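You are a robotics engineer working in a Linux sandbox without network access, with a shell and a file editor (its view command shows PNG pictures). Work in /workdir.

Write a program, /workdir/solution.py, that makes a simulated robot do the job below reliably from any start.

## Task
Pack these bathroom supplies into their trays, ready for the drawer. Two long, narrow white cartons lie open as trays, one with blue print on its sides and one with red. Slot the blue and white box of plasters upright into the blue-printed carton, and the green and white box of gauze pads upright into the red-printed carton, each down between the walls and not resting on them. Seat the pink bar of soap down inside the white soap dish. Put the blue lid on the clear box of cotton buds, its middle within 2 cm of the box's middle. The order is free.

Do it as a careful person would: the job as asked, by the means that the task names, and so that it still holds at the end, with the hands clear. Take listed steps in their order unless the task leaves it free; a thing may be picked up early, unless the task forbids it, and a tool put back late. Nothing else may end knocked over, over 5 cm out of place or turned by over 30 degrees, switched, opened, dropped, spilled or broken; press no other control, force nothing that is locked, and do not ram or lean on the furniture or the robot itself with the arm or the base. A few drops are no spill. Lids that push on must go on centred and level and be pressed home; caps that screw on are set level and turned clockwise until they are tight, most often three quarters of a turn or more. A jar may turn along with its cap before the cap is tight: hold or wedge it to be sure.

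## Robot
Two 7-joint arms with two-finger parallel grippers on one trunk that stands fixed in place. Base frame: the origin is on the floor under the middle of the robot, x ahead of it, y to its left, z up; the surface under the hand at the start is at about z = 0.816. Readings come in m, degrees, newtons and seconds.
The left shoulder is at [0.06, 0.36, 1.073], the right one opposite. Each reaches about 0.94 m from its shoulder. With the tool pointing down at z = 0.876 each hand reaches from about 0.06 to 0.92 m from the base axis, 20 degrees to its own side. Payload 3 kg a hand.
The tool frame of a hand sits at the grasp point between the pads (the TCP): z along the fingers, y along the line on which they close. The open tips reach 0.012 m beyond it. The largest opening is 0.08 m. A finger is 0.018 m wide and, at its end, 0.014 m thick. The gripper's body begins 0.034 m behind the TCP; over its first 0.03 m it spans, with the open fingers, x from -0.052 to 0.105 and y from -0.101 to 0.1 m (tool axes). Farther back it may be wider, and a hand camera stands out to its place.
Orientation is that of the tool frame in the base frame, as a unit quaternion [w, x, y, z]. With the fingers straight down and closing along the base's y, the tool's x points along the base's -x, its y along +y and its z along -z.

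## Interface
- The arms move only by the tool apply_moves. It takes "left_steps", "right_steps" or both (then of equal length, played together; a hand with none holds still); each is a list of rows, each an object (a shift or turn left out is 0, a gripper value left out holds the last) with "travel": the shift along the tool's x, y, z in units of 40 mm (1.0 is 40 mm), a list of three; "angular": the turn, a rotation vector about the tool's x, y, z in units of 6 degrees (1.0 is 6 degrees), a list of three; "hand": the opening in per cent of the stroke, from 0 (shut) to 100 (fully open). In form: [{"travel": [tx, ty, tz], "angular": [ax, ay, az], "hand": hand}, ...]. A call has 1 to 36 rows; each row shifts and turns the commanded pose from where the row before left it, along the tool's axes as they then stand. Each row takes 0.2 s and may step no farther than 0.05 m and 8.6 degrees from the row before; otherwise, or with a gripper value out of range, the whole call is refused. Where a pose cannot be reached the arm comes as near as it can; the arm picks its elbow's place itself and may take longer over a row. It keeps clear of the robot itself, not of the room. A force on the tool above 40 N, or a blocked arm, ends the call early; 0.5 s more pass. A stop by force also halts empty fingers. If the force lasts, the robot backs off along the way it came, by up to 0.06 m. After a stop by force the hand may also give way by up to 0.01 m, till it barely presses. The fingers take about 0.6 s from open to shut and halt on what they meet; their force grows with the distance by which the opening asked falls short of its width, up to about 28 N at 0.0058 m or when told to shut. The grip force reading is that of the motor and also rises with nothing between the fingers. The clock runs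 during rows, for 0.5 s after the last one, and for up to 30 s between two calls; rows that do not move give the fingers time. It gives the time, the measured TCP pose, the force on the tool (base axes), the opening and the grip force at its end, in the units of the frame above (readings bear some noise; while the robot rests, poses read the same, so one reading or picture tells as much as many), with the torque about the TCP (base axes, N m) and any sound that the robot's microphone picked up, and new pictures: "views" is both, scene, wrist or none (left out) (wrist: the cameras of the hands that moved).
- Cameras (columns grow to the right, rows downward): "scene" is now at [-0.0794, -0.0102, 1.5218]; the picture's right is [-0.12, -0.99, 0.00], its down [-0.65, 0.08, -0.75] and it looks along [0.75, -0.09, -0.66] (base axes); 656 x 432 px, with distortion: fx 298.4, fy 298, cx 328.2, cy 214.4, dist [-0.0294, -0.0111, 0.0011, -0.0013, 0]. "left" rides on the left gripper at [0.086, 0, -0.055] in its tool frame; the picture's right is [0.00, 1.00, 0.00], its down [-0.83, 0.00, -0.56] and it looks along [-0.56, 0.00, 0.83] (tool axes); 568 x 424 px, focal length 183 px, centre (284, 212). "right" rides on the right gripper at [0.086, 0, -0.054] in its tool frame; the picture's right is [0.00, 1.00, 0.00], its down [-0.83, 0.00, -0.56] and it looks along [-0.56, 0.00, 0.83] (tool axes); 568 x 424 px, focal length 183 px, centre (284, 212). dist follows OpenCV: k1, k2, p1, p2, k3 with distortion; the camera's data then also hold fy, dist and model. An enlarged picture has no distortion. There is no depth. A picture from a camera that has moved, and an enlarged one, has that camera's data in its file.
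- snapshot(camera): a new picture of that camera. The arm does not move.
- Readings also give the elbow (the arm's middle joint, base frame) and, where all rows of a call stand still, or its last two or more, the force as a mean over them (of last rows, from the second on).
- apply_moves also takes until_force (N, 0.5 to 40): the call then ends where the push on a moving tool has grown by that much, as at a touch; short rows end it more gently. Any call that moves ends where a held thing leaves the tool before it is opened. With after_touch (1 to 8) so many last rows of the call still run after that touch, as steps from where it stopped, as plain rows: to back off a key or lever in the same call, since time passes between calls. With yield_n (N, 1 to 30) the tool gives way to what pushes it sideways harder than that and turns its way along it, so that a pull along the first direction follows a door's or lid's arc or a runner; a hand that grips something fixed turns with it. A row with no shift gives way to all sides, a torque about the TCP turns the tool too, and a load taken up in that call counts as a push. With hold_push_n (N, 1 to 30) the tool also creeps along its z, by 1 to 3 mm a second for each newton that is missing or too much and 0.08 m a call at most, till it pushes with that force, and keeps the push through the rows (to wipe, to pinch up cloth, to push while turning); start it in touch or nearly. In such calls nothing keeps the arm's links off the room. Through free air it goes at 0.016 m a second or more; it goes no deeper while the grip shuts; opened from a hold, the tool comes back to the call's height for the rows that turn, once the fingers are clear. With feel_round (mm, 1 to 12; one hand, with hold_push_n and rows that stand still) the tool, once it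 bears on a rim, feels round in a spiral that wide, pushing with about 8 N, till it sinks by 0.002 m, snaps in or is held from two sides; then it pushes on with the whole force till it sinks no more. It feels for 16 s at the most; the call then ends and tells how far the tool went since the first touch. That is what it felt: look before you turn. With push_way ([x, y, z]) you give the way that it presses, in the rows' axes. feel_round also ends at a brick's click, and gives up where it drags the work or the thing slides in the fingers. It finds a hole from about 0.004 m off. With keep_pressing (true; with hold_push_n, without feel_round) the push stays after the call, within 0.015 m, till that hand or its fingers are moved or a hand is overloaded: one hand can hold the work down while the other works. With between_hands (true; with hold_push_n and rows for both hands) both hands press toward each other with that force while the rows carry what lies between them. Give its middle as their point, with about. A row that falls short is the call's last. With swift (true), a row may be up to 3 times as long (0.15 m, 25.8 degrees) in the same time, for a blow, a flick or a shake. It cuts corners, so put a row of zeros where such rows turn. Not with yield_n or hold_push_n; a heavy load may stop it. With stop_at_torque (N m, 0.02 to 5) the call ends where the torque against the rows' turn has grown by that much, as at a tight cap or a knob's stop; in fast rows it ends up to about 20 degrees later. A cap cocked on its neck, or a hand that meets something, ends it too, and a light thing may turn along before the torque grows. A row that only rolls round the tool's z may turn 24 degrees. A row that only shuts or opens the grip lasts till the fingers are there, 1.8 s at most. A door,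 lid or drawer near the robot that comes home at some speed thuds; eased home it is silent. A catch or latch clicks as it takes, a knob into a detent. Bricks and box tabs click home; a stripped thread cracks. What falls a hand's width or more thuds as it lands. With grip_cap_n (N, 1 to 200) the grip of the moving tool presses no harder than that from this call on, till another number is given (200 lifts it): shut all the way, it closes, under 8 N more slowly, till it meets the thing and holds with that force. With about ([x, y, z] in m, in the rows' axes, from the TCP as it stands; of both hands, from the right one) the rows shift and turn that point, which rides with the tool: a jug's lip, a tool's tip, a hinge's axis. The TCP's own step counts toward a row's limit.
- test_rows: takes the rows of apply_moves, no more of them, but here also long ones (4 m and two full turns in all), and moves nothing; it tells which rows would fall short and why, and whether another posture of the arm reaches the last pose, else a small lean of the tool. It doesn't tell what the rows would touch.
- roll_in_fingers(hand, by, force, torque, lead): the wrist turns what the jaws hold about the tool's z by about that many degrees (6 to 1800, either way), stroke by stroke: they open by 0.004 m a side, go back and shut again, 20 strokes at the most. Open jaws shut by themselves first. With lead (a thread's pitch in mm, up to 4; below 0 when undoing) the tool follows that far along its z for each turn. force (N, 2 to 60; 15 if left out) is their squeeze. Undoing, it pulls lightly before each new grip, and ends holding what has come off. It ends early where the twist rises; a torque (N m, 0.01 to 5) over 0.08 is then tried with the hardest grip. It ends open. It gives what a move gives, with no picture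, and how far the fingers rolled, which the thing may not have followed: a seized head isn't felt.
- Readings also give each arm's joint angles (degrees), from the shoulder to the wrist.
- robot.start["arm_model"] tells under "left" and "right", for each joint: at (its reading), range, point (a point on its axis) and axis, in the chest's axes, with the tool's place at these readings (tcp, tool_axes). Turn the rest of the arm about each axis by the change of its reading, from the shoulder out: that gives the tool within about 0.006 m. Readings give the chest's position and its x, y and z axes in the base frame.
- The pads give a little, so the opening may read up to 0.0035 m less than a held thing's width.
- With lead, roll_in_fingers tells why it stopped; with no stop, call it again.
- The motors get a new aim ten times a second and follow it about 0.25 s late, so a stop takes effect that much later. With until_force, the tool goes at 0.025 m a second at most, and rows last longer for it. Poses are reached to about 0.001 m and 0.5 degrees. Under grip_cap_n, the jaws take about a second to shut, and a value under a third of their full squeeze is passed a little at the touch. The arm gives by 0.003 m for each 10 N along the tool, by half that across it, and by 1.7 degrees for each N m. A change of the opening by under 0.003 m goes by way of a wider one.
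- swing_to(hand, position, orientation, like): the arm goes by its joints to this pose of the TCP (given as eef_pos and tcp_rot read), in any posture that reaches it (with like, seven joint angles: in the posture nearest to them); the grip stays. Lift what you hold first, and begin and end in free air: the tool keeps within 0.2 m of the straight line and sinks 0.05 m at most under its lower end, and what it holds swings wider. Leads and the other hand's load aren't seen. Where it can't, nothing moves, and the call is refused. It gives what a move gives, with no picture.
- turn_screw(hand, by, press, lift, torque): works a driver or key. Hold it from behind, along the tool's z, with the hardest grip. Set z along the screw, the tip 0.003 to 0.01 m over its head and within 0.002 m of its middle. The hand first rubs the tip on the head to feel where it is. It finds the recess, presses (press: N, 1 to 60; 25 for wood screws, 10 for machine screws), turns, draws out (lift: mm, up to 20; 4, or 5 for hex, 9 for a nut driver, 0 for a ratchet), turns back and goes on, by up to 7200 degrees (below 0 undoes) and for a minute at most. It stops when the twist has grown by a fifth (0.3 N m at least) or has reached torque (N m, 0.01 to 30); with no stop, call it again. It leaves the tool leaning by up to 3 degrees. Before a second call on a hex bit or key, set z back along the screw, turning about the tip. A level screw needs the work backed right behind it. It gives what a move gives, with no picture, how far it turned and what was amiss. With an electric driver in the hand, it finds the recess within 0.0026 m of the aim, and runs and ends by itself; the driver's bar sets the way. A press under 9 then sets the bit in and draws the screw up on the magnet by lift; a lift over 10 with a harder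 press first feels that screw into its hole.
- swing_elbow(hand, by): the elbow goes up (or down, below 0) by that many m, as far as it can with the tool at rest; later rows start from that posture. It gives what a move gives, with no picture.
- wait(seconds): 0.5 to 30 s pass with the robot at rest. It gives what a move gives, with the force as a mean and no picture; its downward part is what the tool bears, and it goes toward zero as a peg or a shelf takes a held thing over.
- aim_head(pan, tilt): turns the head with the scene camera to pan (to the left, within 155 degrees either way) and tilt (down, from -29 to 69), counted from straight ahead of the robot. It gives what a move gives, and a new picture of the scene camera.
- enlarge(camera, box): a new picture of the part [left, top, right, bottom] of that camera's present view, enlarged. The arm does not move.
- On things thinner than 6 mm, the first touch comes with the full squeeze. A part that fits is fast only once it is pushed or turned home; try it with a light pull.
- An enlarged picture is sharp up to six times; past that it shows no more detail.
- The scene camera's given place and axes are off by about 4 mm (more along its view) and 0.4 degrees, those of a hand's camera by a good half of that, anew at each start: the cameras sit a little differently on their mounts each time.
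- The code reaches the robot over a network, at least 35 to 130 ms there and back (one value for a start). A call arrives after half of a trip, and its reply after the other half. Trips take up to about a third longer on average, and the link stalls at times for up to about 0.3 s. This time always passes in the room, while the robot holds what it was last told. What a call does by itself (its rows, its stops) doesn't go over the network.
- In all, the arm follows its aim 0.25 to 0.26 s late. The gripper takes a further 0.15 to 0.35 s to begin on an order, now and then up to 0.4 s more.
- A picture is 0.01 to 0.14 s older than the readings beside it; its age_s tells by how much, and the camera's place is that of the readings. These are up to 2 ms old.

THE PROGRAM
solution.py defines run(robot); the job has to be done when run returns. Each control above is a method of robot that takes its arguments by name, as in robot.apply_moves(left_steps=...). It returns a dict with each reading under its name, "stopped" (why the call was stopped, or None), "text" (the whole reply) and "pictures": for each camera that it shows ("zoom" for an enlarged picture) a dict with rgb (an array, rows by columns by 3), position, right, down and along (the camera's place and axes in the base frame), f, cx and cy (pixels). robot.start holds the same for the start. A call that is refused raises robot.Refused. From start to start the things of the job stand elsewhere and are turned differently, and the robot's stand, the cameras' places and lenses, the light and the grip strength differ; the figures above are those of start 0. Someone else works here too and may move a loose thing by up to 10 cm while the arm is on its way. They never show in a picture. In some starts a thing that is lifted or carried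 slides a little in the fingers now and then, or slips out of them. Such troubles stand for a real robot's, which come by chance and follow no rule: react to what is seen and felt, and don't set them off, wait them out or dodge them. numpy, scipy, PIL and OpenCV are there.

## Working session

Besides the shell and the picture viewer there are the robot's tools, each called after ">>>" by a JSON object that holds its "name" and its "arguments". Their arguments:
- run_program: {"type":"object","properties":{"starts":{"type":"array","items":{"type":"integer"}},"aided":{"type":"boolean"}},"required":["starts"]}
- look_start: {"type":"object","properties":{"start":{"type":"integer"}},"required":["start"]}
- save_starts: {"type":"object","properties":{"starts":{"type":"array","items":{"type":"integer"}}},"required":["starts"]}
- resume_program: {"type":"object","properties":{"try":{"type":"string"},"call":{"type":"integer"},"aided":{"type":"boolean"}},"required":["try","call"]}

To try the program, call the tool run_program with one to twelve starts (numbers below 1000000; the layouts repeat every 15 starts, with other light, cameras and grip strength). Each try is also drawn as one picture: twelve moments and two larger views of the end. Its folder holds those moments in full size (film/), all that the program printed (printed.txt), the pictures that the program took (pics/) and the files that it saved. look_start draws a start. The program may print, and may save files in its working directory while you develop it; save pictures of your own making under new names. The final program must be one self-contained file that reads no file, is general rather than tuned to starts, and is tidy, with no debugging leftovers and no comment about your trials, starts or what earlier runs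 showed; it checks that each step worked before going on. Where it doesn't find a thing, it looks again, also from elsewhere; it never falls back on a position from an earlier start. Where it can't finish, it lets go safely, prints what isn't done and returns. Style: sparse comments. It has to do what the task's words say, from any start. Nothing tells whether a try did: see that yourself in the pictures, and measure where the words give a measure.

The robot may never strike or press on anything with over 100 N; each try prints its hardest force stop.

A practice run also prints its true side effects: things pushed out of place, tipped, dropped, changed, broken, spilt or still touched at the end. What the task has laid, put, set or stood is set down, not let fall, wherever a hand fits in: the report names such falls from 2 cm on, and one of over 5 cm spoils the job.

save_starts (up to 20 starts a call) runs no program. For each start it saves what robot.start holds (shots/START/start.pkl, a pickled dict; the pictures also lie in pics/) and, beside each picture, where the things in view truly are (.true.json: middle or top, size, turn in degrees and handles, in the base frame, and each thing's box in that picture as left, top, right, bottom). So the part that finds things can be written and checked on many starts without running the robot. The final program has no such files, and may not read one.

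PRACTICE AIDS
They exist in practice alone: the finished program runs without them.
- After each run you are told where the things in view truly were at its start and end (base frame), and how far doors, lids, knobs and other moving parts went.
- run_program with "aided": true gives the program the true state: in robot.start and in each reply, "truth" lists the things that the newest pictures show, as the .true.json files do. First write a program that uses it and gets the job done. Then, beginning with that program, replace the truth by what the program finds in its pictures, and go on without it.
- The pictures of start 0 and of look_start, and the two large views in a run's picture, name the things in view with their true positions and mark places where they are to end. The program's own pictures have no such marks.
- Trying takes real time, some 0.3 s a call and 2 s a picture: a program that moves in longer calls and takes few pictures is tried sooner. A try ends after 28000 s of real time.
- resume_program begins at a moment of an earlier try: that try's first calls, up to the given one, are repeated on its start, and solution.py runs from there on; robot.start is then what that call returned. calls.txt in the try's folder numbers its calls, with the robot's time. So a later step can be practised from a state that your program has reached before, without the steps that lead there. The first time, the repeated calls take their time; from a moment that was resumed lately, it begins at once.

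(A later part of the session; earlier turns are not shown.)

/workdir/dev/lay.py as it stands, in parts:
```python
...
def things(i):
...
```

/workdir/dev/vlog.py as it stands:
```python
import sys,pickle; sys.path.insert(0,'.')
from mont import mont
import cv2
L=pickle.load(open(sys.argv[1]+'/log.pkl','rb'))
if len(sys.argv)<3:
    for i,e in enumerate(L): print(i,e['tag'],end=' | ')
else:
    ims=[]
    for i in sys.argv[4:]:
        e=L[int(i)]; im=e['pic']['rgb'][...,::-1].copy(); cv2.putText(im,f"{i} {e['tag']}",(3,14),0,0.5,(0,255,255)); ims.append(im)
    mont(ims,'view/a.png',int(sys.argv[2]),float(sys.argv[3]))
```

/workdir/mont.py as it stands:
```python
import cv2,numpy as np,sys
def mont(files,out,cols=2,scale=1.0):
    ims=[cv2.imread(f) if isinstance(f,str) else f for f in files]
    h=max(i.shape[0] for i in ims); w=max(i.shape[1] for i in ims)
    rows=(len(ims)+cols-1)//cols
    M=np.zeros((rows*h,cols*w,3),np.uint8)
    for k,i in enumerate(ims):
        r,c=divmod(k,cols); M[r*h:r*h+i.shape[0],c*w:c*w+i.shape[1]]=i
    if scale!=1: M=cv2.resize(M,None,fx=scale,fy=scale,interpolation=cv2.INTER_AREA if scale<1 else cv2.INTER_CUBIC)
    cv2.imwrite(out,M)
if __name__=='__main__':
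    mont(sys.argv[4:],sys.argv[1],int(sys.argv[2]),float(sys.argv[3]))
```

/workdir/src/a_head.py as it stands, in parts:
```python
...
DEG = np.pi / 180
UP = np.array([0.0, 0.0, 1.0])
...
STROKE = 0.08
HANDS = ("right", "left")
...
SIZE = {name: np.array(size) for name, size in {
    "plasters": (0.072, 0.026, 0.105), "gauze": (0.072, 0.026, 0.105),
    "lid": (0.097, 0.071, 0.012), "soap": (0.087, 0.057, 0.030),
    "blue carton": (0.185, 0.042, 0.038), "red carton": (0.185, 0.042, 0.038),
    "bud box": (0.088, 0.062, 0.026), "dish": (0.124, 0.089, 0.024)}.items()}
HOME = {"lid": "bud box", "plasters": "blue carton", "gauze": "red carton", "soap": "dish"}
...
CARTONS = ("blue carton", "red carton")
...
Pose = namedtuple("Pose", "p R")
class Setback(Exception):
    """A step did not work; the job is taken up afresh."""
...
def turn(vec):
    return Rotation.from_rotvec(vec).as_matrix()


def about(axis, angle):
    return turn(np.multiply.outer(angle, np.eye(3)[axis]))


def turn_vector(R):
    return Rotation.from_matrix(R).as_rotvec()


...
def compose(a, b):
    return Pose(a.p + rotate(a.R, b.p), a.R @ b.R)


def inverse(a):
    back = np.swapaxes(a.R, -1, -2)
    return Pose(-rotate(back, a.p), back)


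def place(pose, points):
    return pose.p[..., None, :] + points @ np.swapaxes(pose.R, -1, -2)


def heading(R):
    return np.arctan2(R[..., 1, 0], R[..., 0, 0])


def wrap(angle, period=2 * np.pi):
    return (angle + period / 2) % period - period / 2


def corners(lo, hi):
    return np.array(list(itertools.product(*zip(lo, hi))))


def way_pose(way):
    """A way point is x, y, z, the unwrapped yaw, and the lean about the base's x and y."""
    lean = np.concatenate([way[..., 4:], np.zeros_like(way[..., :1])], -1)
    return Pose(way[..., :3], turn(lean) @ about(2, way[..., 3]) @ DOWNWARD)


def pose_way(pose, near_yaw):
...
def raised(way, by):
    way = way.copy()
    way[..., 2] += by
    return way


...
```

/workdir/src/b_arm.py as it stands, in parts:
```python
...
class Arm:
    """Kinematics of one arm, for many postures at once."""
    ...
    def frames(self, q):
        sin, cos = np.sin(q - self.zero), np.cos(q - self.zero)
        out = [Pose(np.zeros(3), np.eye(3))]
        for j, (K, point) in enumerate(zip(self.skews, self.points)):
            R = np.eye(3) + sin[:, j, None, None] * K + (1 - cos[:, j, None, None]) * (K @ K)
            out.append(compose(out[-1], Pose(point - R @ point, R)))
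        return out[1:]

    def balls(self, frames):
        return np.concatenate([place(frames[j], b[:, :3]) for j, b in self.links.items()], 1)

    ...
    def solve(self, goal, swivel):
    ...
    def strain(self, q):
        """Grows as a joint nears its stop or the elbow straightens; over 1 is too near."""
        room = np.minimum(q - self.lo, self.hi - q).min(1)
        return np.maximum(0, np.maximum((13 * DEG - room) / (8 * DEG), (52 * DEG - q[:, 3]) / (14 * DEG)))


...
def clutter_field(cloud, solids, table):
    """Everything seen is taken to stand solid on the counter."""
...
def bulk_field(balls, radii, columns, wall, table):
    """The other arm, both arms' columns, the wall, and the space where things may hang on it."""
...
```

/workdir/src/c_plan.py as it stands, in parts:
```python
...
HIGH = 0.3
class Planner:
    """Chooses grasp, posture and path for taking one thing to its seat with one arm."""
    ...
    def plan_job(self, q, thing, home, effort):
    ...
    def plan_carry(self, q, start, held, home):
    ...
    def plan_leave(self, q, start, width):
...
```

View /workdir/view/a.png

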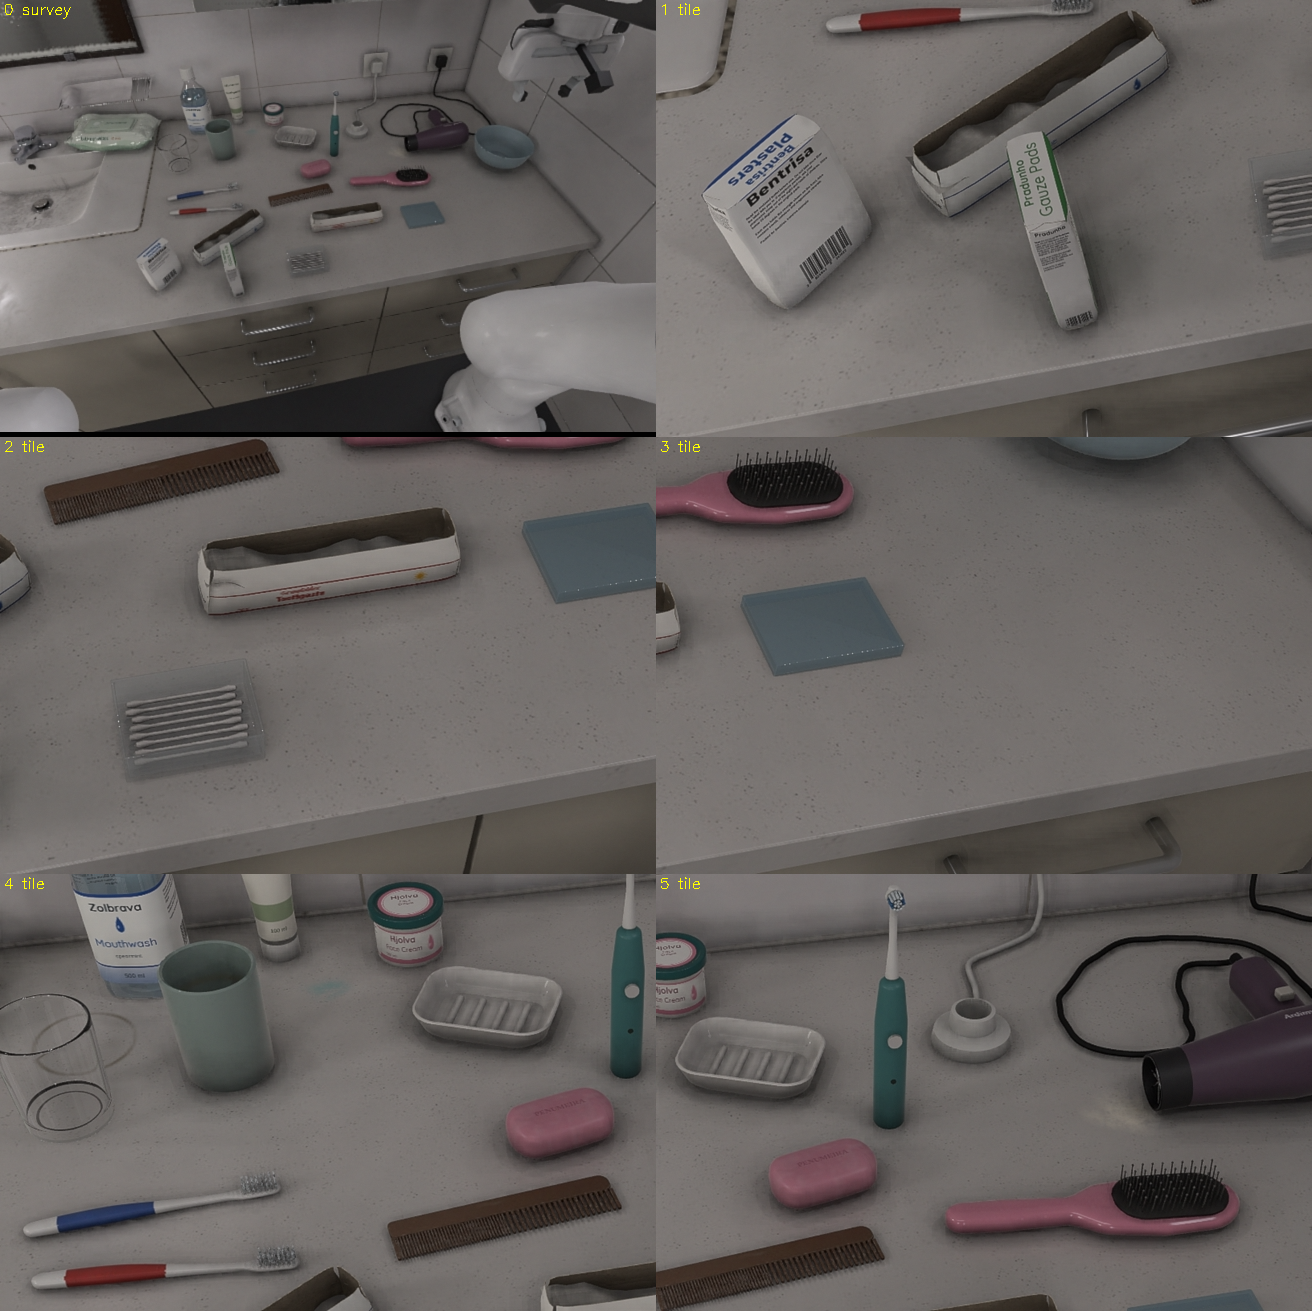

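```bash
cd /workdir; cat > src/d_body.py <<'E'
# ---------------------------------------------------------------- controls

class Body:
    """The robot's controls, with the latest readings."""

    def __init__(self, robot):
        self.robot, self.state = robot, dict(robot.start)
        self.arms = {hand: Arm(hand, robot.start) for hand in HANDS}
        self.lenses = {camera: View(picture) for camera, picture in robot.start["pictures"].items()}
        self.mounts = {hand: compose(inverse(self.pose(hand)), self.lenses[hand].pose) for hand in HANDS}
        self.fixes = {camera: np.zeros(6) for camera in self.lenses}

    def call(self, control, **arguments):
        try:
            reply = getattr(self.robot, control)(**arguments)
        except self.robot.Refused as refusal:
            raise Setback(f"{control} was refused: {refusal}") from refusal
        self.state.update(reply)
        return reply

    def pose(self, hand):
        w, x, y, z = self.state[hand + "_tcp_rot"]
        return Pose(np.array(self.state[hand + "_eef_pos"]), Rotation.from_quat([x, y, z, w]).as_matrix())

    def way(self, hand, near_yaw=np.pi):
        return pose_way(self.pose(hand), near_yaw)

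    def joints(self, hand):
        return np.radians(self.state[hand + "_joint angles"])

    def width(self, hand):
        return self.state[hand + "_grip_width"]

    def track(self, hand, ways, pace):
        points = [self.way(hand, ways[0][3])]
        for way in ways:
            gap = way - points[-1]
            count = int(np.ceil(max(np.linalg.norm(gap[:3]) / pace, np.linalg.norm(gap[3:]) / (7 * DEG), 1)))
            points += list(points[-1] + np.outer(np.arange(1, count + 1) / count, gap))
        return points[1:]

    def rows(self, hand, points):
        poses = way_pose(np.array([self.way(hand, points[0][3]), *points]))
        steps = compose(inverse(Pose(poses.p[:-1], poses.R[:-1])), Pose(poses.p[1:], poses.R[1:]))
        return [{"travel": (p / 0.04).tolist(), "angular": (w / (6 * DEG)).tolist()}
                for p, w in zip(steps.p, turn_vector(steps.R))]

    def play(self, paths, pace=0.035, **options):
        """Moves hands through their way points; tells why the move stopped, if it did."""
        tracks = {hand: self.track(hand, ways, pace) for hand, ways in paths.items()}
        count = max(map(len, tracks.values())) + 2
        for first in range(0, count, 36):
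            steps = {hand + "_steps": self.rows(hand, (points + points[-1:] * count)[first:min(first + 36, count)])
                     for hand, points in tracks.items()}
            stopped = self.call("apply_moves", **steps, **options)["stopped"]
            if stopped:
                return stopped
        return None

    def confirm(self, hand, way, stopped):
        miss = compose(inverse(way_pose(way)), self.pose(hand))
        if stopped or np.linalg.norm(miss.p) > 0.008 or np.linalg.norm(turn_vector(miss.R)) > 3 * DEG:
            raise Setback(f"the {hand} hand did not arrive ({stopped or 'out of reach'})")

    def go(self, hand, *ways, **options):
        self.confirm(hand, ways[-1], self.play({hand: ways}, **options))

    def go_both(self, paths):
        stopped = self.play(paths)
        for hand, ways in paths.items():
            self.confirm(hand, ways[-1], stopped)

    def feel(self, hand, way, force, pace=0.004):
        """Moves gently toward a way point; true if it met something."""
        return bool(self.play({hand: [way]}, pace, until_force=force))

    def swing(self, hand, way, q):
        pose = way_pose(way)
        reply = self.call("swing_to", hand=hand, position=pose.p.tolist(), like=np.degrees(q).tolist(),
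                          orientation=np.roll(Rotation.from_matrix(pose.R).as_quat(), 1).tolist())
        self.confirm(hand, way, reply["stopped"])

    def grip(self, hand, width):
        opening = float(np.clip(100 * width / STROKE, 0, 100))
        self.call("apply_moves", **{hand + "_steps": [{"hand": opening}, {}, {}, {}]})

    def aim_head(self, pan, tilt):
        self.lenses["scene"] = View(self.call("aim_head", pan=pan, tilt=tilt)["pictures"]["scene"])

    def picture(self, camera, points=None):
        """A new picture; enlarged round the given points, if any."""
        if points is None:
            return self.call("snapshot", camera=camera)["pictures"][camera]
        lens = self.lenses[camera]
        if camera in HANDS:
            lens.pose = compose(self.pose(camera), self.mounts[camera])
        frame = np.array(lens.rgb.shape[1::-1])
        pixels = np.clip(lens.project(points), 0, frame)
        size = frame * max(np.max(np.ptp(pixels, axis=0) / frame), 1 / 6)
        corner = np.clip((pixels.min(0) + pixels.max(0) - size) / 2, 0, frame - size)
        box = [int(round(v)) for v in (*corner, *corner + size)]
        return self.call("enlarge", camera=camera, box=box)["pictures"]["zoom"]

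    def view(self, camera, points=None):
        return View(self.picture(camera, points), self.fixes[camera])

E
cat > src/e_view.py <<'E'
# ---------------------------------------------------------------- cameras

def blur(image, sigma):
    return cv2.GaussianBlur(image, (0, 0), sigma)


def grid(lo, hi, z, cell):
    x, y = np.meshgrid(np.arange(lo[0], hi[0], cell), np.arange(lo[1], hi[1], cell), indexing="ij")
    return np.stack([x, y, np.full_like(x, z)], -1)


def hand_hulls(width):
    """Convex pieces of the gripper that its own camera sees, in tool axes."""
    tip = corners((-0.011, width / 2 - 0.002, -0.009), (0.011, width / 2 + 0.016, 0.014))
    root = corners((-0.013, width / 2 + 0.004, -0.04), (0.013, width / 2 + 0.03, -0.024))
    fingers = [piece * [1, side, 1] for side in (-1, 1) for piece in (tip, np.r_[tip[::2], root])]
    return [corners((-0.03, -0.2, -0.06), (0.02, 0.2, -0.033))] + fingers


class View:
    """A picture with its camera, corrected for how that sits on its mount."""

    def __init__(self, picture, fix=np.zeros(6)):
        axes = np.stack([picture["right"], picture["down"], picture["along"]], 1)
        self.pose = compose(Pose(np.array(picture["position"]), axes), Pose(fix[:3], turn(fix[3:])))
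        self.f, self.centre = picture["f"], np.array([picture["cx"], picture["cy"]]) - 0.5
        self.rgb = picture["rgb"]
        self.seen = np.ones(self.rgb.shape[:2], np.uint8)

    def project(self, points):
        local = (points - self.pose.p) @ self.pose.R
        return local[..., :2] / np.maximum(local[..., 2:], 1e-3) * self.f + self.centre

    def rays(self, pixels):
        flat = (pixels - self.centre) / self.f
        return np.concatenate([flat, np.ones_like(flat[..., :1])], -1) @ self.pose.R.T

    def hit(self, pixels, z):
        rays = self.rays(pixels)
        return self.pose.p + rays * (z - self.pose.p[2]) / rays[..., 2:]

    def sample(self, image, points):
        return cv2.remap(image, self.project(points).astype(np.float32), None, cv2.INTER_LINEAR,
                         borderValue=(np.nan,) * 4)

    def hide(self, hulls):
        for points in hulls:
            cv2.fillConvexPoly(self.seen, cv2.convexHull(np.clip(self.project(points), -2e4, 2e4).astype(np.int32)), 0)
        return self


def match_grain(a, b, reach, half=24):
    """Where patches of one plan view of the counter lie in another, in cells."""
    found, wide = [], half + reach
    for r, c in itertools.product(range(wide, len(a) - wide, 30), repeat=2):
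        patch, area = a[r - half:r + half + 1, c - half:c + half + 1], b[r - wide:r + wide + 1, c - wide:c + wide + 1]
        if np.isnan(patch).any() or np.isnan(area).any() or (np.abs(patch) > 0.029).mean() > 0.03:
            continue
        score = cv2.matchTemplate(area, patch, cv2.TM_CCOEFF_NORMED)
        i, j = np.unravel_index(score.argmax(), score.shape)
        if score[i, j] > 0.5 and 0 < min(i, j) and max(i, j) < 2 * reach:
            lo, hi = score[[i - 1, i], [j, j - 1]], score[[i + 1, i], [j, j + 1]]
            peak = [i, j] + (lo - hi) / (2 * (lo + hi - 2 * score[i, j]))
            found.append([(r, c), peak + (r - reach, c - reach)])
    return np.array(found).reshape(-1, 2, 2)


def calibrate(pictures, spot):
    """A hand camera's offset on its mount and the counter's height, from the counter's grain."""
    state, cell = np.r_[np.zeros(6), spot[2]], 0.0005
    for reach in (26, 5):
        views = [View(picture, state[:6]) for picture in pictures]
        ground = grid(spot - 0.13, spot + 0.13, state[6], cell)
        plans = [view.sample(np.log(view.rgb.mean(2, np.float32) + 4), ground) for view in views]
        plans = [np.clip(blur(plan, 1.2) - blur(plan, 4), -0.03, 0.03) for plan in plans]
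        pairs = []
        for i, j in itertools.combinations(range(len(views)), 2):
            points = ground[0, 0] + match_grain(plans[i], plans[j], reach) @ np.eye(2, 3) * cell
            pairs.append((i, j, views[i].project(points[:, 0]), views[j].project(points[:, 1])))

        def gaps(x):
            fixed = [View(picture, x[:6]) for picture in pictures]
            return np.concatenate([fixed[i].hit(a, x[6]) - fixed[j].hit(b, x[6]) for i, j, a, b in pairs])[:, :2]

        for scale in (0.002, 0.0003):
            state = least_squares(lambda x: np.r_[gaps(x).ravel(), 0.02 * x[:6]], state,
                                  loss="cauchy", f_scale=scale, x_scale=0.001).x
    return state[:6], state[6], np.sum(np.linalg.norm(gaps(state), axis=1) < 0.0006)


def stereo(middle, others):
    """Points on the edges in a picture, by a depth sweep against two pairs of its neighbours."""
    def texture(view):
        image = np.sqrt(view.rgb.astype(np.float32))
        image = blur(image / np.median(image[:250]), 0.7)
        grey = image.mean(2)
        return np.dstack([cv2.Sobel(grey, -1, 1, 0) / 4, cv2.Sobel(grey, -1, 0, 1) / 4,
                          (image[..., 0] - image[..., 1]) / 2, (grey - blur(grey, 6)) / 2])

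    own, theirs = texture(middle), [texture(view) for view in others]
    for image in theirs:
        image[middle.seen == 0] = 9
    K = np.array([[middle.f, 0, middle.centre[0]], [0, middle.f, middle.centre[1]], [0, 0, 1]])
    nearness = np.arange(1.1, 9.5, 0.07)
    costs = np.empty((len(nearness), *middle.seen.shape), np.float32)
    for k, near in enumerate(nearness):
        each = []
        for view, image in zip(others, theirs):
            H = K @ view.pose.R.T @ (middle.pose.R + np.outer(middle.pose.p - view.pose.p, UP * near)) @ np.linalg.inv(K)
            warped = cv2.warpPerspective(image, H, own.shape[1::-1], flags=cv2.INTER_LINEAR | cv2.WARP_INVERSE_MAP,
                                         borderValue=(9,) * 4)
            each.append(cv2.blur(np.minimum(cv2.transform(cv2.absdiff(warped, own), np.ones((1, 4))), 0.15), (5, 5)))
        costs[k] = np.minimum(*each[:2]) + np.minimum(*each[2:]) + 0.25 * sum(each)
    k, best = costs.argmin(0), costs.min(0)
    rival = np.where(np.abs(np.arange(len(nearness))[:, None, None] - k) > 5, costs, 9).min(0)
    y, x = np.nonzero((cv2.erode(middle.seen, np.ones((7, 7))) > 0) & (np.hypot(own[..., 0], own[..., 1]) > 0.012)
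                      & (best < 0.7 * rival) & (rival - best > 0.012) & (k > 0) & (k < len(nearness) - 1))
    a, b, c = (costs[k[y, x] + d, y, x] for d in (-1, 0, 1))
    depth = 1 / (nearness[k[y, x]] + 0.07 * (a - c) / (2 * (a + c - 2 * b) + 1e-9))
    return middle.pose.p + middle.rays(np.c_[x, y]) * depth[:, None]

E
cat > dev/job1.py <<'E'
# aided first version: truth for places, same pictures as the final one
import pickle, time
np.set_printoptions(precision=4, suppress=True, linewidth=200)
NAMES = {'box of plasters': 'plasters', 'box of gauze pads': 'gauze', 'cotton bud box lid': 'lid', 'bar of soap': 'soap', 'cotton bud box': 'bud box', 'soap dish': 'dish'}
LOG = []; TAG = ['']; TRUE = {}
_call = Body.call
def call(self, control, **a):
    r = _call(self, control, **a)
    for o in r.get('truth') or []:
        n = NAMES.get(o['name'])
        if o['name'] == 'toothpaste box' and 'centre' in o:
            c = np.array(o['centre']); cs = [k for k in CARTONS if k in TRUE]
            if len(cs) == 2: n = min(cs, key=lambda k: np.linalg.norm(np.array(TRUE[k]['centre']) - c))
            else: n = 'blue carton' if c[1] > -0.1 else 'red carton'
        if n and ('centre' in o or n == 'dish'):
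            if n == 'dish' and 'centre' not in o: o = dict(o, centre=[*o['top'][:2], 0.828])
            if n in TRUE and np.linalg.norm(np.array(TRUE[n]['centre']) - o['centre']) > 0.0025 and n != HELD[0]: print('   MOVED', n, TRUE[n]['centre'], TRUE[n]['yaw'], '->', o['centre'], o['yaw'], o.get('tilt'), 'at', TAG[0], r['time'])
            TRUE[n] = o
    for cam, p in (r.get('pictures') or {}).items():
        cam = a.get('camera', cam)
        LOG.append(dict(tag=TAG[0], cam=cam, pic=p, fix=self.fixes[cam].copy(), true=dict(TRUE), state={k: v for k, v in self.state.items() if k not in ('pictures', 'text', 'arm_model', 'truth')}))
    if r.get('stopped'): print('   stop', TAG[0], r['stopped'][:150])
    return r
Body.call = call
HELD = [None]
def true(n):
    o = TRUE[n]; return Pose(np.array(o['centre'], float), about(2, o['yaw'] * DEG))
def outline(name, pose, margin=0.0):
    return place(pose, corners(-SIZE[name] / 2 - [margin, margin, 0], SIZE[name] / 2 + [margin, margin, 0]))
def mirrored(way): return way * [1, -1, 1, -1, -1, 1] + [0, 0, 0, 2 * np.pi, 0, 0]

class Packer:
    def __init__(self, robot):
        self.body = Body(robot); self.rng = np.random.default_rng(0); self.table = 0.816; self.things = {}
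        right = np.array([0.36, -0.58, self.table + 0.38, np.pi, 0, 0])
        self.parks = {'right': right, 'left': mirrored(right)}
    def park(self, hand):
        b = self.body; way = self.parks[hand]
        if np.linalg.norm(b.pose(hand).p - way[:3]) < 0.02: return
        b.swing(hand, way, b.arms[hand].solve(way_pose(way[None]), np.zeros(1))[0][0])
    def survey(self):
        b = self.body; TAG[0] = 'survey'
        for h in HANDS: self.park(h)
        b.aim_head(-12, 47); TAG[0] = 'tile'
        for c in ((0.42, 0.15), (0.42, -0.17), (0.42, -0.47), (0.77, 0.02), (0.77, -0.3)):
            b.view('scene', corners((c[0] - 0.17, c[1] - 0.18, self.table + 0.02), (c[0] + 0.17, c[1] + 0.18, self.table + 0.02)))
    def calibrate(self):
        b = self.body; spot = np.array([0.44, -0.42, self.table]); pics = {h: [] for h in HANDS}
        for yaw, lx, ly, at in ((180, 0, 0, (.086, 0, .28)), (180, 0, 0, (.06, .09, .2)), (180, 0, -22, (.03, 0, .2)), (260, 0, 0, (-.01, 0, .18)), (270, 22, 0, (.086, 0, .24)), (340, 0, 0, (0, 0, .2))):
            way = np.r_[0, 0, 0, np.radians([yaw, lx, ly])]; way[:3] = spot - way_pose(way).R @ at
            b.go_both({'right': [way], 'left': [mirrored(way)]})
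            for h in HANDS:
                TAG[0] = 'cal ' + h; s = spot * [1, -b.arms[h].side, 1]
                pics[h].append(b.picture(h, corners(s - [0.06, 0.06, 0], s + [0.06, 0.06, 0])))
        b.go_both({h: [self.parks[h]] for h in HANDS})
        for h in HANDS:
            b.fixes[h], t, n = calibrate(pics[h], spot * [1, -b.arms[h].side, 1]); print('cal', h, b.fixes[h][:3] * 1e3, b.fixes[h][3:] / DEG, t, n)
    def locate(self, name, hand, tag, margin=0.025):
        TAG[0] = tag + ' ' + name
        pose = self.things.get(name) or true(name)
        self.body.view(hand, outline(name, pose, margin))
        new = true(name)
        self.things[name] = Pose(new.p, about(2, heading(pose.R) + wrap(heading(new.R) - heading(pose.R), np.pi)))
        return self.things[name]
    def above(self, name, tag='above'):
        b = self.body; p = (self.things.get(name) or true(name)).p; hand = 'left' if p[1] > 0.04 and p[0] < 0.6 else 'right'
        self.park(HANDS[hand == 'right']); arm = b.arms[hand]
        reach = p[:2] + [0.02, 0] - arm.shoulder[:2]; far = np.linalg.norm(reach)
        way = np.r_[arm.shoulder[:2] + reach * np.clip(far, 0.34, 0.64) / far, self.table + HIGH, np.pi, 0, 0]; way[0] = min(way[0], 0.66)
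        b.go(hand, way); self.locate(name, hand, tag, 0.04)
    def scan(self):
        b = self.body; self.park('left'); cloud = []; TAG[0] = 'scan'
        for y in (0.0, -0.28):
            views = []
            for dx, dy in ((0, 0.05), (0.045, 0), (0, 0), (-0.045, 0), (0, -0.05)):
                b.go('right', np.array([0.64 + dx, y + dy, self.table + 0.314, np.pi, 0, 0]))
                views.append(b.view('right').hide([place(b.pose('right'), h) for h in hand_hulls(b.width('right'))]))
            cloud.append(stereo(views[2], [views[i] for i in (0, 4, 1, 3)]))
        cloud = np.concatenate(cloud); cloud = cloud[cKDTree(cloud).query_ball_point(cloud, 0.007, return_length=True) >= 8]
        high = cloud[(cloud[:, 2] > self.table + 0.06) & (np.abs(cloud[:, 1] + 0.15) < 0.5)]
        self.wall = np.percentile(high[:, 0], 90); print('wall', self.wall, np.percentile(high[:, 0], [80, 95, 98]), len(cloud))
        keep = (cloud[:, 2] > self.table + 0.008) & (cloud[:, 2] < self.table + HIGH - 0.03) & (cloud[:, 0] < self.wall - 0.02)
        for n, p in self.things.items():
            keep &= (np.abs(place(inverse(p), cloud)) > SIZE[n] / 2 + 0.013).any(1)
        self.cloud = cloud[keep]
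    def rooms(self, name, hand):
        b = self.body; other = b.arms[HANDS[hand == 'right']]
        q = other.solve(way_pose(self.parks[other.hand][None]), np.zeros(1))[0]
        F = [clutter_field(self.cloud, [outline(n, p) for n, p in self.things.items() if n not in skip], self.table) for skip in ((), (name,), (name, HOME[name]))]
        return F + [bulk_field(other.balls(other.frames(q))[0], other.radii, [a.shoulder for a in b.arms.values()], self.wall, self.table)]
    def plan(self, name):
        b = self.body; plans = []
        for hand in HANDS:
            arm = b.arms[hand]
            if max(np.linalg.norm((self.things[n].p - arm.shoulder)[:2]) for n in (name, HOME[name])) > 0.9: continue
            P = Planner(arm, name, self.rooms(name, hand), self.table, self.rng)
            P.cost = P.plan_job(b.joints(hand), self.things[name], self.things[HOME[name]], 4 if name == 'soap' else 2); plans.append(P)
        P = min(plans, key=lambda P: P.cost); r = P.run
        print('plan', name, P.arm.hand, 'cost %.1f gap %.0f grip %.0f strain %.2f' % (P.cost, r.gap[0] * 1e3, r.grip_gap[0] * 1e3, r.strain[0]), (P.pick_genes[[1, 2, 4]] / DEG).round(), (P.carry_genes[2:4] / DEG).round())
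        return P
    def show(self, hand, tag, way=None):
        b = self.body; s = b.state
        print('  ', tag, 't', s['time'], 'err', None if way is None else ((b.pose(hand).p - way[:3]) * 1e3).round(1), 'F', s[hand + '_force'], 'w', s[hand + '_grip_width'])
    def in_hand(self, name, hand, held, tag):
        b = self.body; TAG[0] = tag + ' ' + name
        b.view(hand, outline(name, compose(b.pose(hand), held), 0.008))
        t = compose(inverse(b.pose(hand)), true(name)); print('   in hand', tag, ((t.p - held.p) * 1e3).round(1), 'yaw', round(wrap(heading(true(name).R) - heading(compose(b.pose(hand), held).R), np.pi) / DEG, 1), 'tilt', TRUE[name].get('tilt'))
        return Pose(t.p, held.R)
    def pack(self, P):
        b = self.body; hand, name, s = P.arm.hand, P.name, P.style; home = HOME[name]
        self.park(HANDS[hand == 'right'])
        entry, over, hover, grasp = P.approach; TAG[0] = 'approach ' + name
        b.grip(hand, s.opening); b.swing(hand, entry, P.q_entry)
        print('   like', np.degrees(b.joints(hand) - P.q_entry).round(0))
        b.go(hand, over, hover); was = self.things[name]
        thing = self.locate(name, hand, 'hover')
        if np.linalg.norm(thing.p - was.p) > 0.012:
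            TAG[0] = 'wide ' + name; b.view(hand); b.go(hand, over, entry); raise Setback('moved')
        tool, held = P.grasp(thing, P.pick_genes[None]); held = Pose(held.p[0], held.R[0]); grasp = pose_way(tool, hover[3])[0]
        b.go(hand, raised(grasp, 0.035), pace=0.01); TAG[0] = 'descend ' + name
        if b.feel(hand, grasp, 5):
            self.show(hand, 'touched', grasp); b.go(hand, hover); self.locate(name, hand, 'hover'); b.go(hand, over, entry); raise Setback('touched')
        self.show(hand, 'down', grasp); HELD[0] = name
        b.grip(hand, 0); self.show(hand, 'gripped', grasp)
        if b.width(hand) < SIZE[name][1] - 0.008:
            b.grip(hand, s.opening); b.go(hand, hover); self.locate(name, hand, 'hover'); b.go(hand, over, entry); raise Setback('missed')
        self.in_hand(name, hand, held, 'gripped')
        try:
            TAG[0] = 'lift ' + name; b.go(hand, raised(grasp, 0.012), pace=0.006)
            held = self.in_hand(name, hand, held, 'lifted')
            for _ in range(3):
                path = P.plan_carry(b.joints(hand), b.way(hand), held, self.things[home])
                if path is None: print('   unsound', P.run.gap, P.run.grip_gap, P.run.strain, P.run.miss); raise Setback('no carry')
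                TAG[0] = 'carry ' + name; b.go(hand, *path[:-1], pace=0.025); was = self.things[home]
                new = self.locate(home, hand, 'drop')
                held = self.in_hand(name, hand, held, 'carried')
                if np.linalg.norm(new.p - was.p) < 0.005: break
                TAG[0] = 'wide ' + home; b.view(hand)
                P.clutter, P.at_thing, P.at_home, P.bulk = self.rooms(name, hand)
            g = P.carry_genes.copy(); g[0] = 0
            seat = P.seat(new, held, g[None], b.way(hand)[3])[0]
            near = raised(seat, s.drop - 0.012); TAG[0] = 'seat ' + name
            b.go(hand, near, pace=0.005); self.show(hand, 'near', near)
            b.feel(hand, raised(seat, -0.008), 4 if name != 'lid' else 6, 0.003); self.show(hand, 'touch', seat)
            self.in_hand(name, hand, held, 'touch')
        except Setback as e:
            print('   LOST?', e, b.width(hand)); TAG[0] = 'lost ' + name; b.call('wait', seconds=1); b.view(hand); print('  ', TRUE[name])
            if b.width(hand) > 0.01: raise
            HELD[0] = None; b.grip(hand, 0.08); b.go(hand, raised(b.way(hand), 0.05)); self.things[name] = true(name)
            b.go(hand, *P.plan_leave(b.joints(hand), b.way(hand), b.width(hand))); self.park(hand); self.above(name, 'fallen')
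            raise
        b.grip(hand, b.width(hand) + (0.01 if name == 'soap' else 0.025)); self.show(hand, 'opened', seat)
        b.go(hand, raised(b.way(hand), s.drop), pace=0.01)
        self.things[name] = compose(way_pose(seat), held); self.locate(name, hand, 'after'); HELD[0] = None
        print('   RESULT', name, ((true(name).p - true(home).p) @ true(home).R * 1e3).round(1), round(wrap(heading(true(name).R) - heading(true(home).R), np.pi) / DEG), 'tilt', TRUE[name].get('tilt'), 'z', true(name).p[2])
        P.clutter = self.rooms(name, hand)[0]
        b.go(hand, *P.plan_leave(b.joints(hand), b.way(hand), b.width(hand))); self.park(hand)

def run(robot):
    k = Packer(robot)
    try:
        k.survey(); k.calibrate()
        for n in sorted(SIZE, key=lambda n: (true(n).p[0] > 0.6, -true(n).p[1])): k.above(n)
        k.scan()
        todo = ['soap', 'lid', 'gauze', 'plasters']
        for _ in range(9):
            if not todo: break
            for name in todo:
                P = k.plan(name)
                if np.isfinite(P.cost) and (name != 'lid' or P.run.gap[0] > 0.015 or len(todo) == 1): break
            if not np.isfinite(P.cost): break
            try: k.pack(P); todo.remove(name)
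            except Setback as e:
                print('SETBACK', e)
                if HELD[0] and k.body.width(P.arm.hand) > 0.01 and k.body.state[P.arm.hand + '_finger_force'] > 10: break
                HELD[0] = None
                if (TRUE[name].get('tilt') or 0) > 30: todo.remove(name)
        else: pass
        if not HELD[0]:
            k.body.grip('left', 0.08); k.body.grip('right', 0.08)
            for n in ('plasters', 'gauze', 'lid', 'soap'): k.above(n, 'final')
            k.survey()
    finally:
        pickle.dump(LOG, open('log.pkl', 'wb'))
E
cat > build.sh <<'E'
#!/bin/bash
# usage: build.sh parts...
cd /workdir; for f in "$@"; do cat $f; echo; done | python3 -c "
import sys,re
s=sys.stdin.read(); s=re.sub(r'\n{4,}','\n\n\n',s).rstrip('\n')+'\n'; open('solution.py','w').write(s)"
python3 -m py_compile solution.py && wc -l solution.py
E
chmod +x build.sh; ./build.sh src/a_head.py src/b_arm.py src/c_plan.py src/e_view.py src/d_body.py dev/job1.py
```

```text
864 solution.py
```

>>> {"name": "run_program", "arguments": {"starts": [0], "aided": true}}

```text
start 0: the program ran to its end; ended at 246 s after 166 calls; force stops 0; side effects: none; picture: runs/008_start0/film.png
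truly, at the start (base frame, m): box of plasters middle [0.396, 0.207, 0.868], turned 69.0 degrees; toothpaste box top [0.47, 0.08, 0.819], turned -90.0 degrees; box of gauze pads middle [0.378, 0.081, 0.868], turned -14.0 degrees; toothpaste box top [0.47, -0.2, 0.819], turned -90.0 degrees; bar of soap middle [0.676, -0.086, 0.831], turned -107.0 degrees; soap dish top [0.824, -0.117, 0.826], turned -63.0 degrees; cotton bud box lid middle [0.325, -0.273, 0.822], turned -90.0 degrees; cotton bud box middle [0.36, -0.08, 0.829], turned -90.0 degrees; toothbrush button middle [0.735, -0.23, 0.906], slid to -0.0 (shut 0.0, open 0.002); electric toothbrush middle [0.75, -0.23, 0.923], turned -90.0 degrees; toothbrush middle [0.58, 0.15, 0.824], turned -95.0 degrees; hairbrush middle [0.596, -0.36, 0.836], turned -96.0 degrees; toothbrush middle [0.65, 0.16, 0.824], turned -86.0 degrees; toothpaste box middle [0.47, 0.08, 0.835], turned -90.0 degrees; toothpaste box middle [0.47, -0.2, 0.835], turned -90.0 degrees; tumbler middle [0.78, 0.23, 0.862], turned -90.0 degrees
truly, at the end (base frame, m): box of plasters middle [0.469, 0.081, 0.871], turned 90.0 degrees; toothpaste box top [0.47, 0.08, 0.819], turned -90.0 degrees; box of gauze pads middle [0.47, -0.2, 0.871], turned -90.0 degrees; toothpaste box top [0.47, -0.2, 0.819], turned -90.0 degrees; bar of soap middle [0.823, -0.118, 0.84], turned -64.0 degrees; soap dish top [0.818, -0.12, 0.826], turned -62.0 degrees; cotton bud box lid middle [0.36, -0.081, 0.84], turned -90.0 degrees; cotton bud box middle [0.36, -0.08, 0.829], turned -90.0 degrees
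truly, parts that move: toothbrush button slides from 0 (shut) to 2 (open) mm: -0 at the start, -0 to -0 on the way, -0 at the end; hair dryer switch slides from 0 (shut) to 16 (open) mm: 0 at the start, 0 to 0 on the way, 0 at the end; top supply drawer slides from 0 (shut) to 400 (open) mm: 0 at the start, 0 to 0 on the way, 0 at the end
0.  1. -0. -0.  0.  0.]
   down t 126.5 err [-0.1 -0.9 -0.4] F [-0.2, 0.4, -0.5] w 0.0798
   gripped t 128.1 err [-0.1 -0.9 -0.4] F [-0.5, 0.0, -0.3] w 0.0701
   in hand gripped [ 0.9  0.1 -0.4] yaw -0.2 tilt 0
   in hand lifted [ 1.4 -0.1 -0.5] yaw -0.5 tilt 0
   in hand carried [-0.6  0.1 -0.1] yaw -0.0 tilt 0
   near t 135.2 err [ 0.8 -0.2 -0. ] F [-0.3, -0.6, -0.9] w 0.0701
   stop seat lid stopped in row 10 (left hand): the force on the tool changed by as much as was asked; the commanded pose now lies on the row's line, as far along as t
   touch t 137.8 err [-0.3 -0.9  2.1] F [0.1, 0.2, 1.4] w 0.0701
   in hand touch [-0.1  0.3  0.1] yaw 0.0 tilt 0
   opened t 139.5 err [-0.3 -0.9  2.1] F [-0.6, -0.5, 0.6] w 0.0799
   RESULT lid [ 1. -0. 11.] 0 tilt 0 z 0.84
plan gauze left cost 4.2 gap 14 grip 15 strain 0.00 [5. 0. 0.] [0. 0.]
   like [-1. -0.  1.  0.  0. -0. -0.]
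   down t 162.6 err [ 0.4  0.6 -0.5] F [0.1, -0.2, -0.4] w 0.056
   gripped t 164.4 err [ 0.4  0.6 -0.4] F [0.3, 0.4, 0.5] w 0.0249
   in hand gripped [ 0.4 -0.5 -1.4] yaw 0.0 tilt 1
   in hand lifted [ 0.  -0.2 -1.3] yaw 0.0 tilt 0
   in hand carried [-0.1 -0.3  0.3] yaw 0.0 tilt 0
   near t 172.9 err [-0.2 -0.2  0.7] F [0.5, 0.3, -0.3] w 0.0249
   stop seat gauze stopped in row 16 (left hand): the force on the tool changed by as much as was asked; the commanded pose now lies on the row's line, as far along as t
   touch t 176.8 err [ 0.1 -0.6 -0.1] F [0.3, 0.6, -0.2] w 0.0249
   in hand touch [ 0.8  0.9 -0.5] yaw -0.1 tilt 0
   opened t 178.6 err [ 0.1 -0.6 -0.1] F [0.7, -0.3, 0.5] w 0.0501
   RESULT gauze [ 0.  0. 36.] 0 tilt 0 z 0.871
plan plasters left cost 0.4 gap 50 grip 10 strain 0.03 [0. 0. 0.] [0. 0.]
   like [ 0.  0. -0. -0. -0.  0.  0.]
   down t 201.2 err [ 0.7 -0.7  0.7] F [-0.6, -0.2, 1.0] w 0.056
   gripped t 203.0 err [ 0.7 -0.7  0.8] F [0.2, 0.9, 0.3] w 0.025
   in hand gripped [ 0.7 -0.1 -0.2] yaw -0.3 tilt 0
   in hand lifted [-0.5  0.2 10.7] yaw 0.2 tilt 0
   in hand carried [ 0.1 -0.1  0.4] yaw -0.2 tilt 0
   near t 209.9 err [-0.1 -0.2  0.5] F [0.5, 1.0, 0.5] w 0.025
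   stop seat plasters stopped in row 16 (left hand): the force on the tool changed by as much as was asked; the commanded pose now lies on the row's line, as far along as t
   touch t 213.7 err [-0.4  0.2 -0.2] F [-0.8, -0.3, 0.1] w 0.025
   in hand touch [ 0.4 -0.6 -0.7] yaw -0.0 tilt 0
   opened t 215.6 err [-0.4  0.1 -0.2] F [-0.5, -0.2, 0.1] w 0.0497
   RESULT plasters [-1. -1. 36.] 0 tilt 0 z 0.871
```

```bash
cd /workdir; head -40 runs/008_start0/printed.txt; python3 dev/vlog.py runs/008_start0; du -sh runs/008_start0; df -h . | tail -1
```

```text
cal right [ 0.622   0.8001 -1.3042] [-0.0425  0.4779  0.0056] 0.815692381003296 555
cal left [-0.3491 -0.2619  1.5563] [-0.0612 -0.0353 -0.2461] 0.8163367929525674 514
wall 1.0515753395110026 [1.0327 1.0571 1.0622] 106006
plan soap right cost 4.5 gap 27 grip -5 strain 0.03 [4. 2. 1.] [ 3. -0.]
   like [-19.  -0.  19.  -0.  -0.  -0.   0.]
   down t 87.7 err [ 0.4  0.1 -0.3] F [-0.2, 0.5, 0.7] w 0.08
   gripped t 89.5 err [ 0.3  0.1 -0.5] F [-0.5, 1.0, 0.2] w 0.0544
   in hand gripped [ 0.2  0.4 -0.5] yaw -1.0 tilt 0
   in hand lifted [-0.1  0.  -0.3] yaw -1.0 tilt 0
   in hand carried [-0.2 -0.2  0.4] yaw -1.1 tilt 1
   near t 97.1 err [-0.5  0.4 -0.5] F [-0.6, 0.7, -0.9] w 0.0544
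   stop seat soap stopped in row 16 (right hand): the force on the tool changed by as much as was asked; the commanded pose now lies on the row's line, as far along as 
   touch t 101.0 err [1.  0.3 0.7] F [-0.5, -0.1, -1.9] w 0.0543
   in hand touch [ 0.3  0.1 -0.6] yaw -0.8 tilt 1
   MOVED dish [0.824, -0.117, 0.828] -63.0 -> [0.818, -0.12, 0.828] -62.0 None at touch soap 102.6
   opened t 102.6 err [1.1 0.3 0.8] F [-0.1, -0.4, 0.1] w 0.0639
   RESULT soap [ 0.6  5.4 12. ] -2 tilt 0 z 0.84
plan lid left cost 0.7 gap 28 grip 22 strain 0.00 [0. 0. 0.] [0. 0.]
   like [-1.  0.  1. -0. -0.  0.  0.]
   down t 126.5 err [-0.1 -0.9 -0.4] F [-0.2, 0.4, -0.5] w 0.0798
   gripped t 128.1 err [-0.1 -0.9 -0.4] F [-0.5, 0.0, -0.3] w 0.0701
   in hand gripped [ 0.9  0.1 -0.4] yaw -0.2 tilt 0
   in hand lifted [ 1.4 -0.1 -0.5] yaw -0.5 tilt 0
   in hand carried [-0.6  0.1 -0.1] yaw -0.0 tilt 0
   near t 135.2 err [ 0.8 -0.2 -0. ] F [-0.3, -0.6, -0.9] w 0.0701
   stop seat lid stopped in row 10 (left hand): the force on the tool changed by as much as was asked; the commanded pose now lies on the row's line, as far along as t
   touch t 137.8 err [-0.3 -0.9  2.1] F [0.1, 0.2, 1.4] w 0.0701
   in hand touch [-0.1  0.3  0.1] yaw 0.0 tilt 0
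   opened t 139.5 err [-0.3 -0.9  2.1] F [-0.6, -0.5, 0.6] w 0.0799
   RESULT lid [ 1. -0. 11.] 0 tilt 0 z 0.84
plan gauze left cost 4.2 gap 14 grip 15 strain 0.00 [5. 0. 0.] [0. 0.]
   like [-1. -0.  1.  0.  0. -0. -0.]
   down t 162.6 err [ 0.4  0.6 -0.5] F [0.1, -0.2, -0.4] w 0.056
   gripped t 164.4 err [ 0.4  0.6 -0.4] F [0.3, 0.4, 0.5] w 0.0249
   in hand gripped [ 0.4 -0.5 -1.4] yaw 0.0 tilt 1
   in hand lifted [ 0.  -0.2 -1.3] yaw 0.0 tilt 0
   in hand carried [-0.1 -0.3  0.3] yaw 0.0 tilt 0
   near t 172.9 err [-0.2 -0.2  0.7] F [0.5, 0.3, -0.3] w 0.0249
   stop seat gauze stopped in row 16 (left hand): the force on the tool changed by as much as was asked; the commanded pose now lies on the row's line, as far along as t
   touch t 176.8 err [ 0.1 -0.6 -0.1] F [0.3, 0.6, -0.2] w 0.0249
0 survey | 1 tile | 2 tile | 3 tile | 4 tile | 5 tile | 6 cal right | 7 cal left | 8 cal right | 9 cal left | 10 cal right | 11 cal left | 12 cal right | 13 cal left | 14 cal right | 15 cal left | 16 cal right | 17 cal left | 18 above plasters | 19 above gauze | 20 above blue carton | 21 above bud box | 22 above red carton | 23 above lid | 24 above soap | 25 above dish | 26 scan | 27 scan | 28 scan | 29 scan | 30 scan | 31 scan | 32 scan | 33 scan | 34 scan | 35 scan | 36 hover soap | 37 gripped soap | 38 lifted soap | 39 drop dish | 40 carried soap | 41 touch soap | 42 after soap | 43 hover lid | 44 gripped lid | 45 lifted lid | 46 drop bud box | 47 carried lid | 48 touch lid | 49 after lid | 50 hover gauze | 51 gripped gauze | 52 lifted gauze | 53 drop red carton | 54 carried gauze | 55 touch gauze | 56 after gauze | 57 hover plasters | 58 gripped plasters | 59 lifted plasters | 60 drop blue carton | 61 carried plasters | 62 touch plasters | 63 after plasters | 64 final plasters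 | 65 final gauze | 66 final lid | 67 final soap | 68 survey | 69 tile | 70 tile | 71 tile | 72 tile | 73 tile | 78M	runs/008_start0
/dev/vda        252G  1.7G   80G   2% /
```

View /workdir/runs/008_start0/film.png

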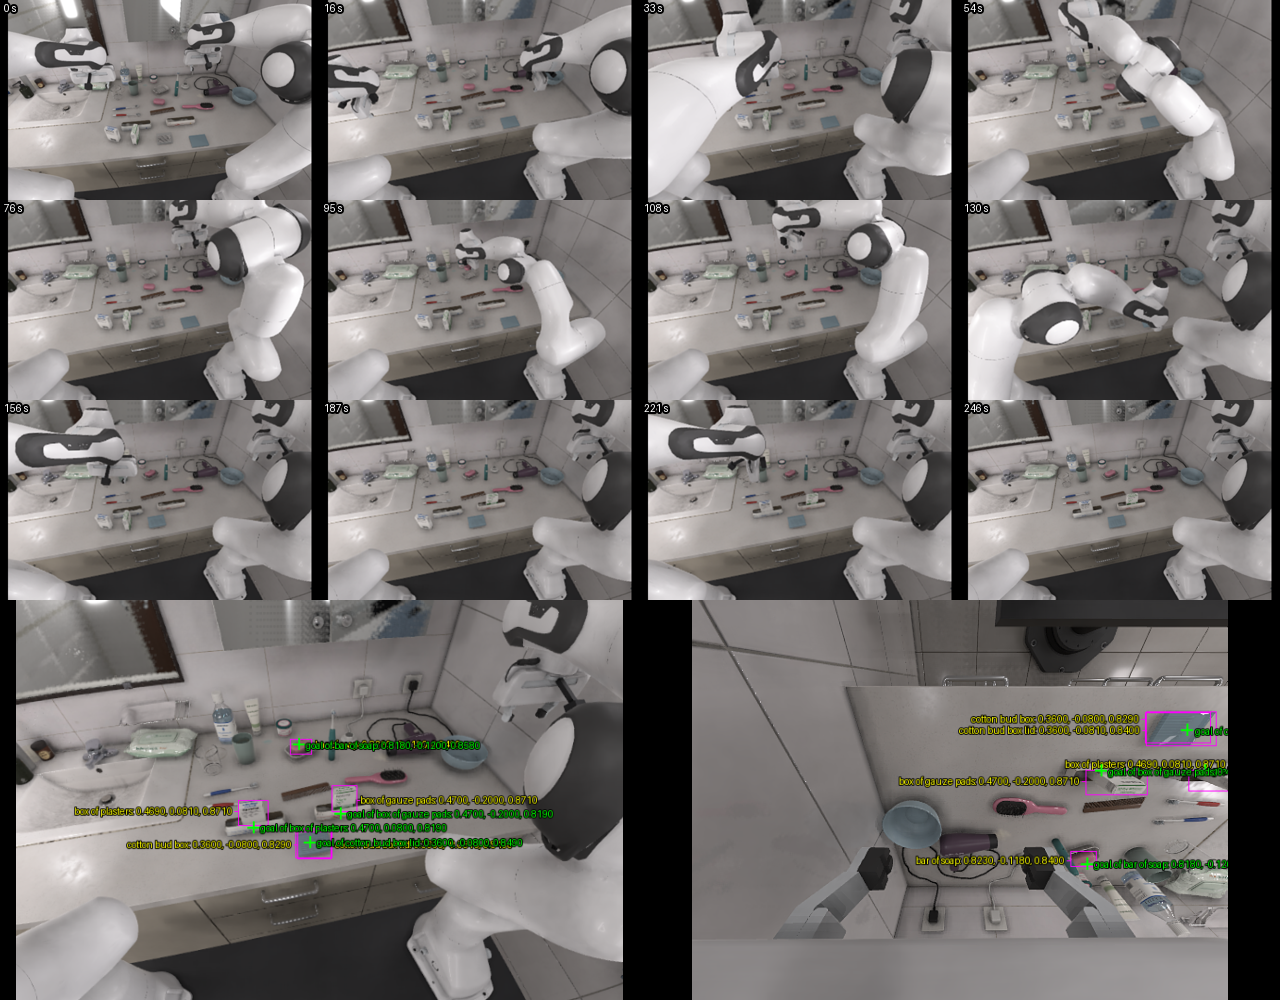

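```bash
cd /workdir; python3 dev/vlog.py runs/008_start0 4 0.7 24 25 36 37 39 40 41 42 21 23 43 44 46 48 49 66
```

```text
(no output)
```

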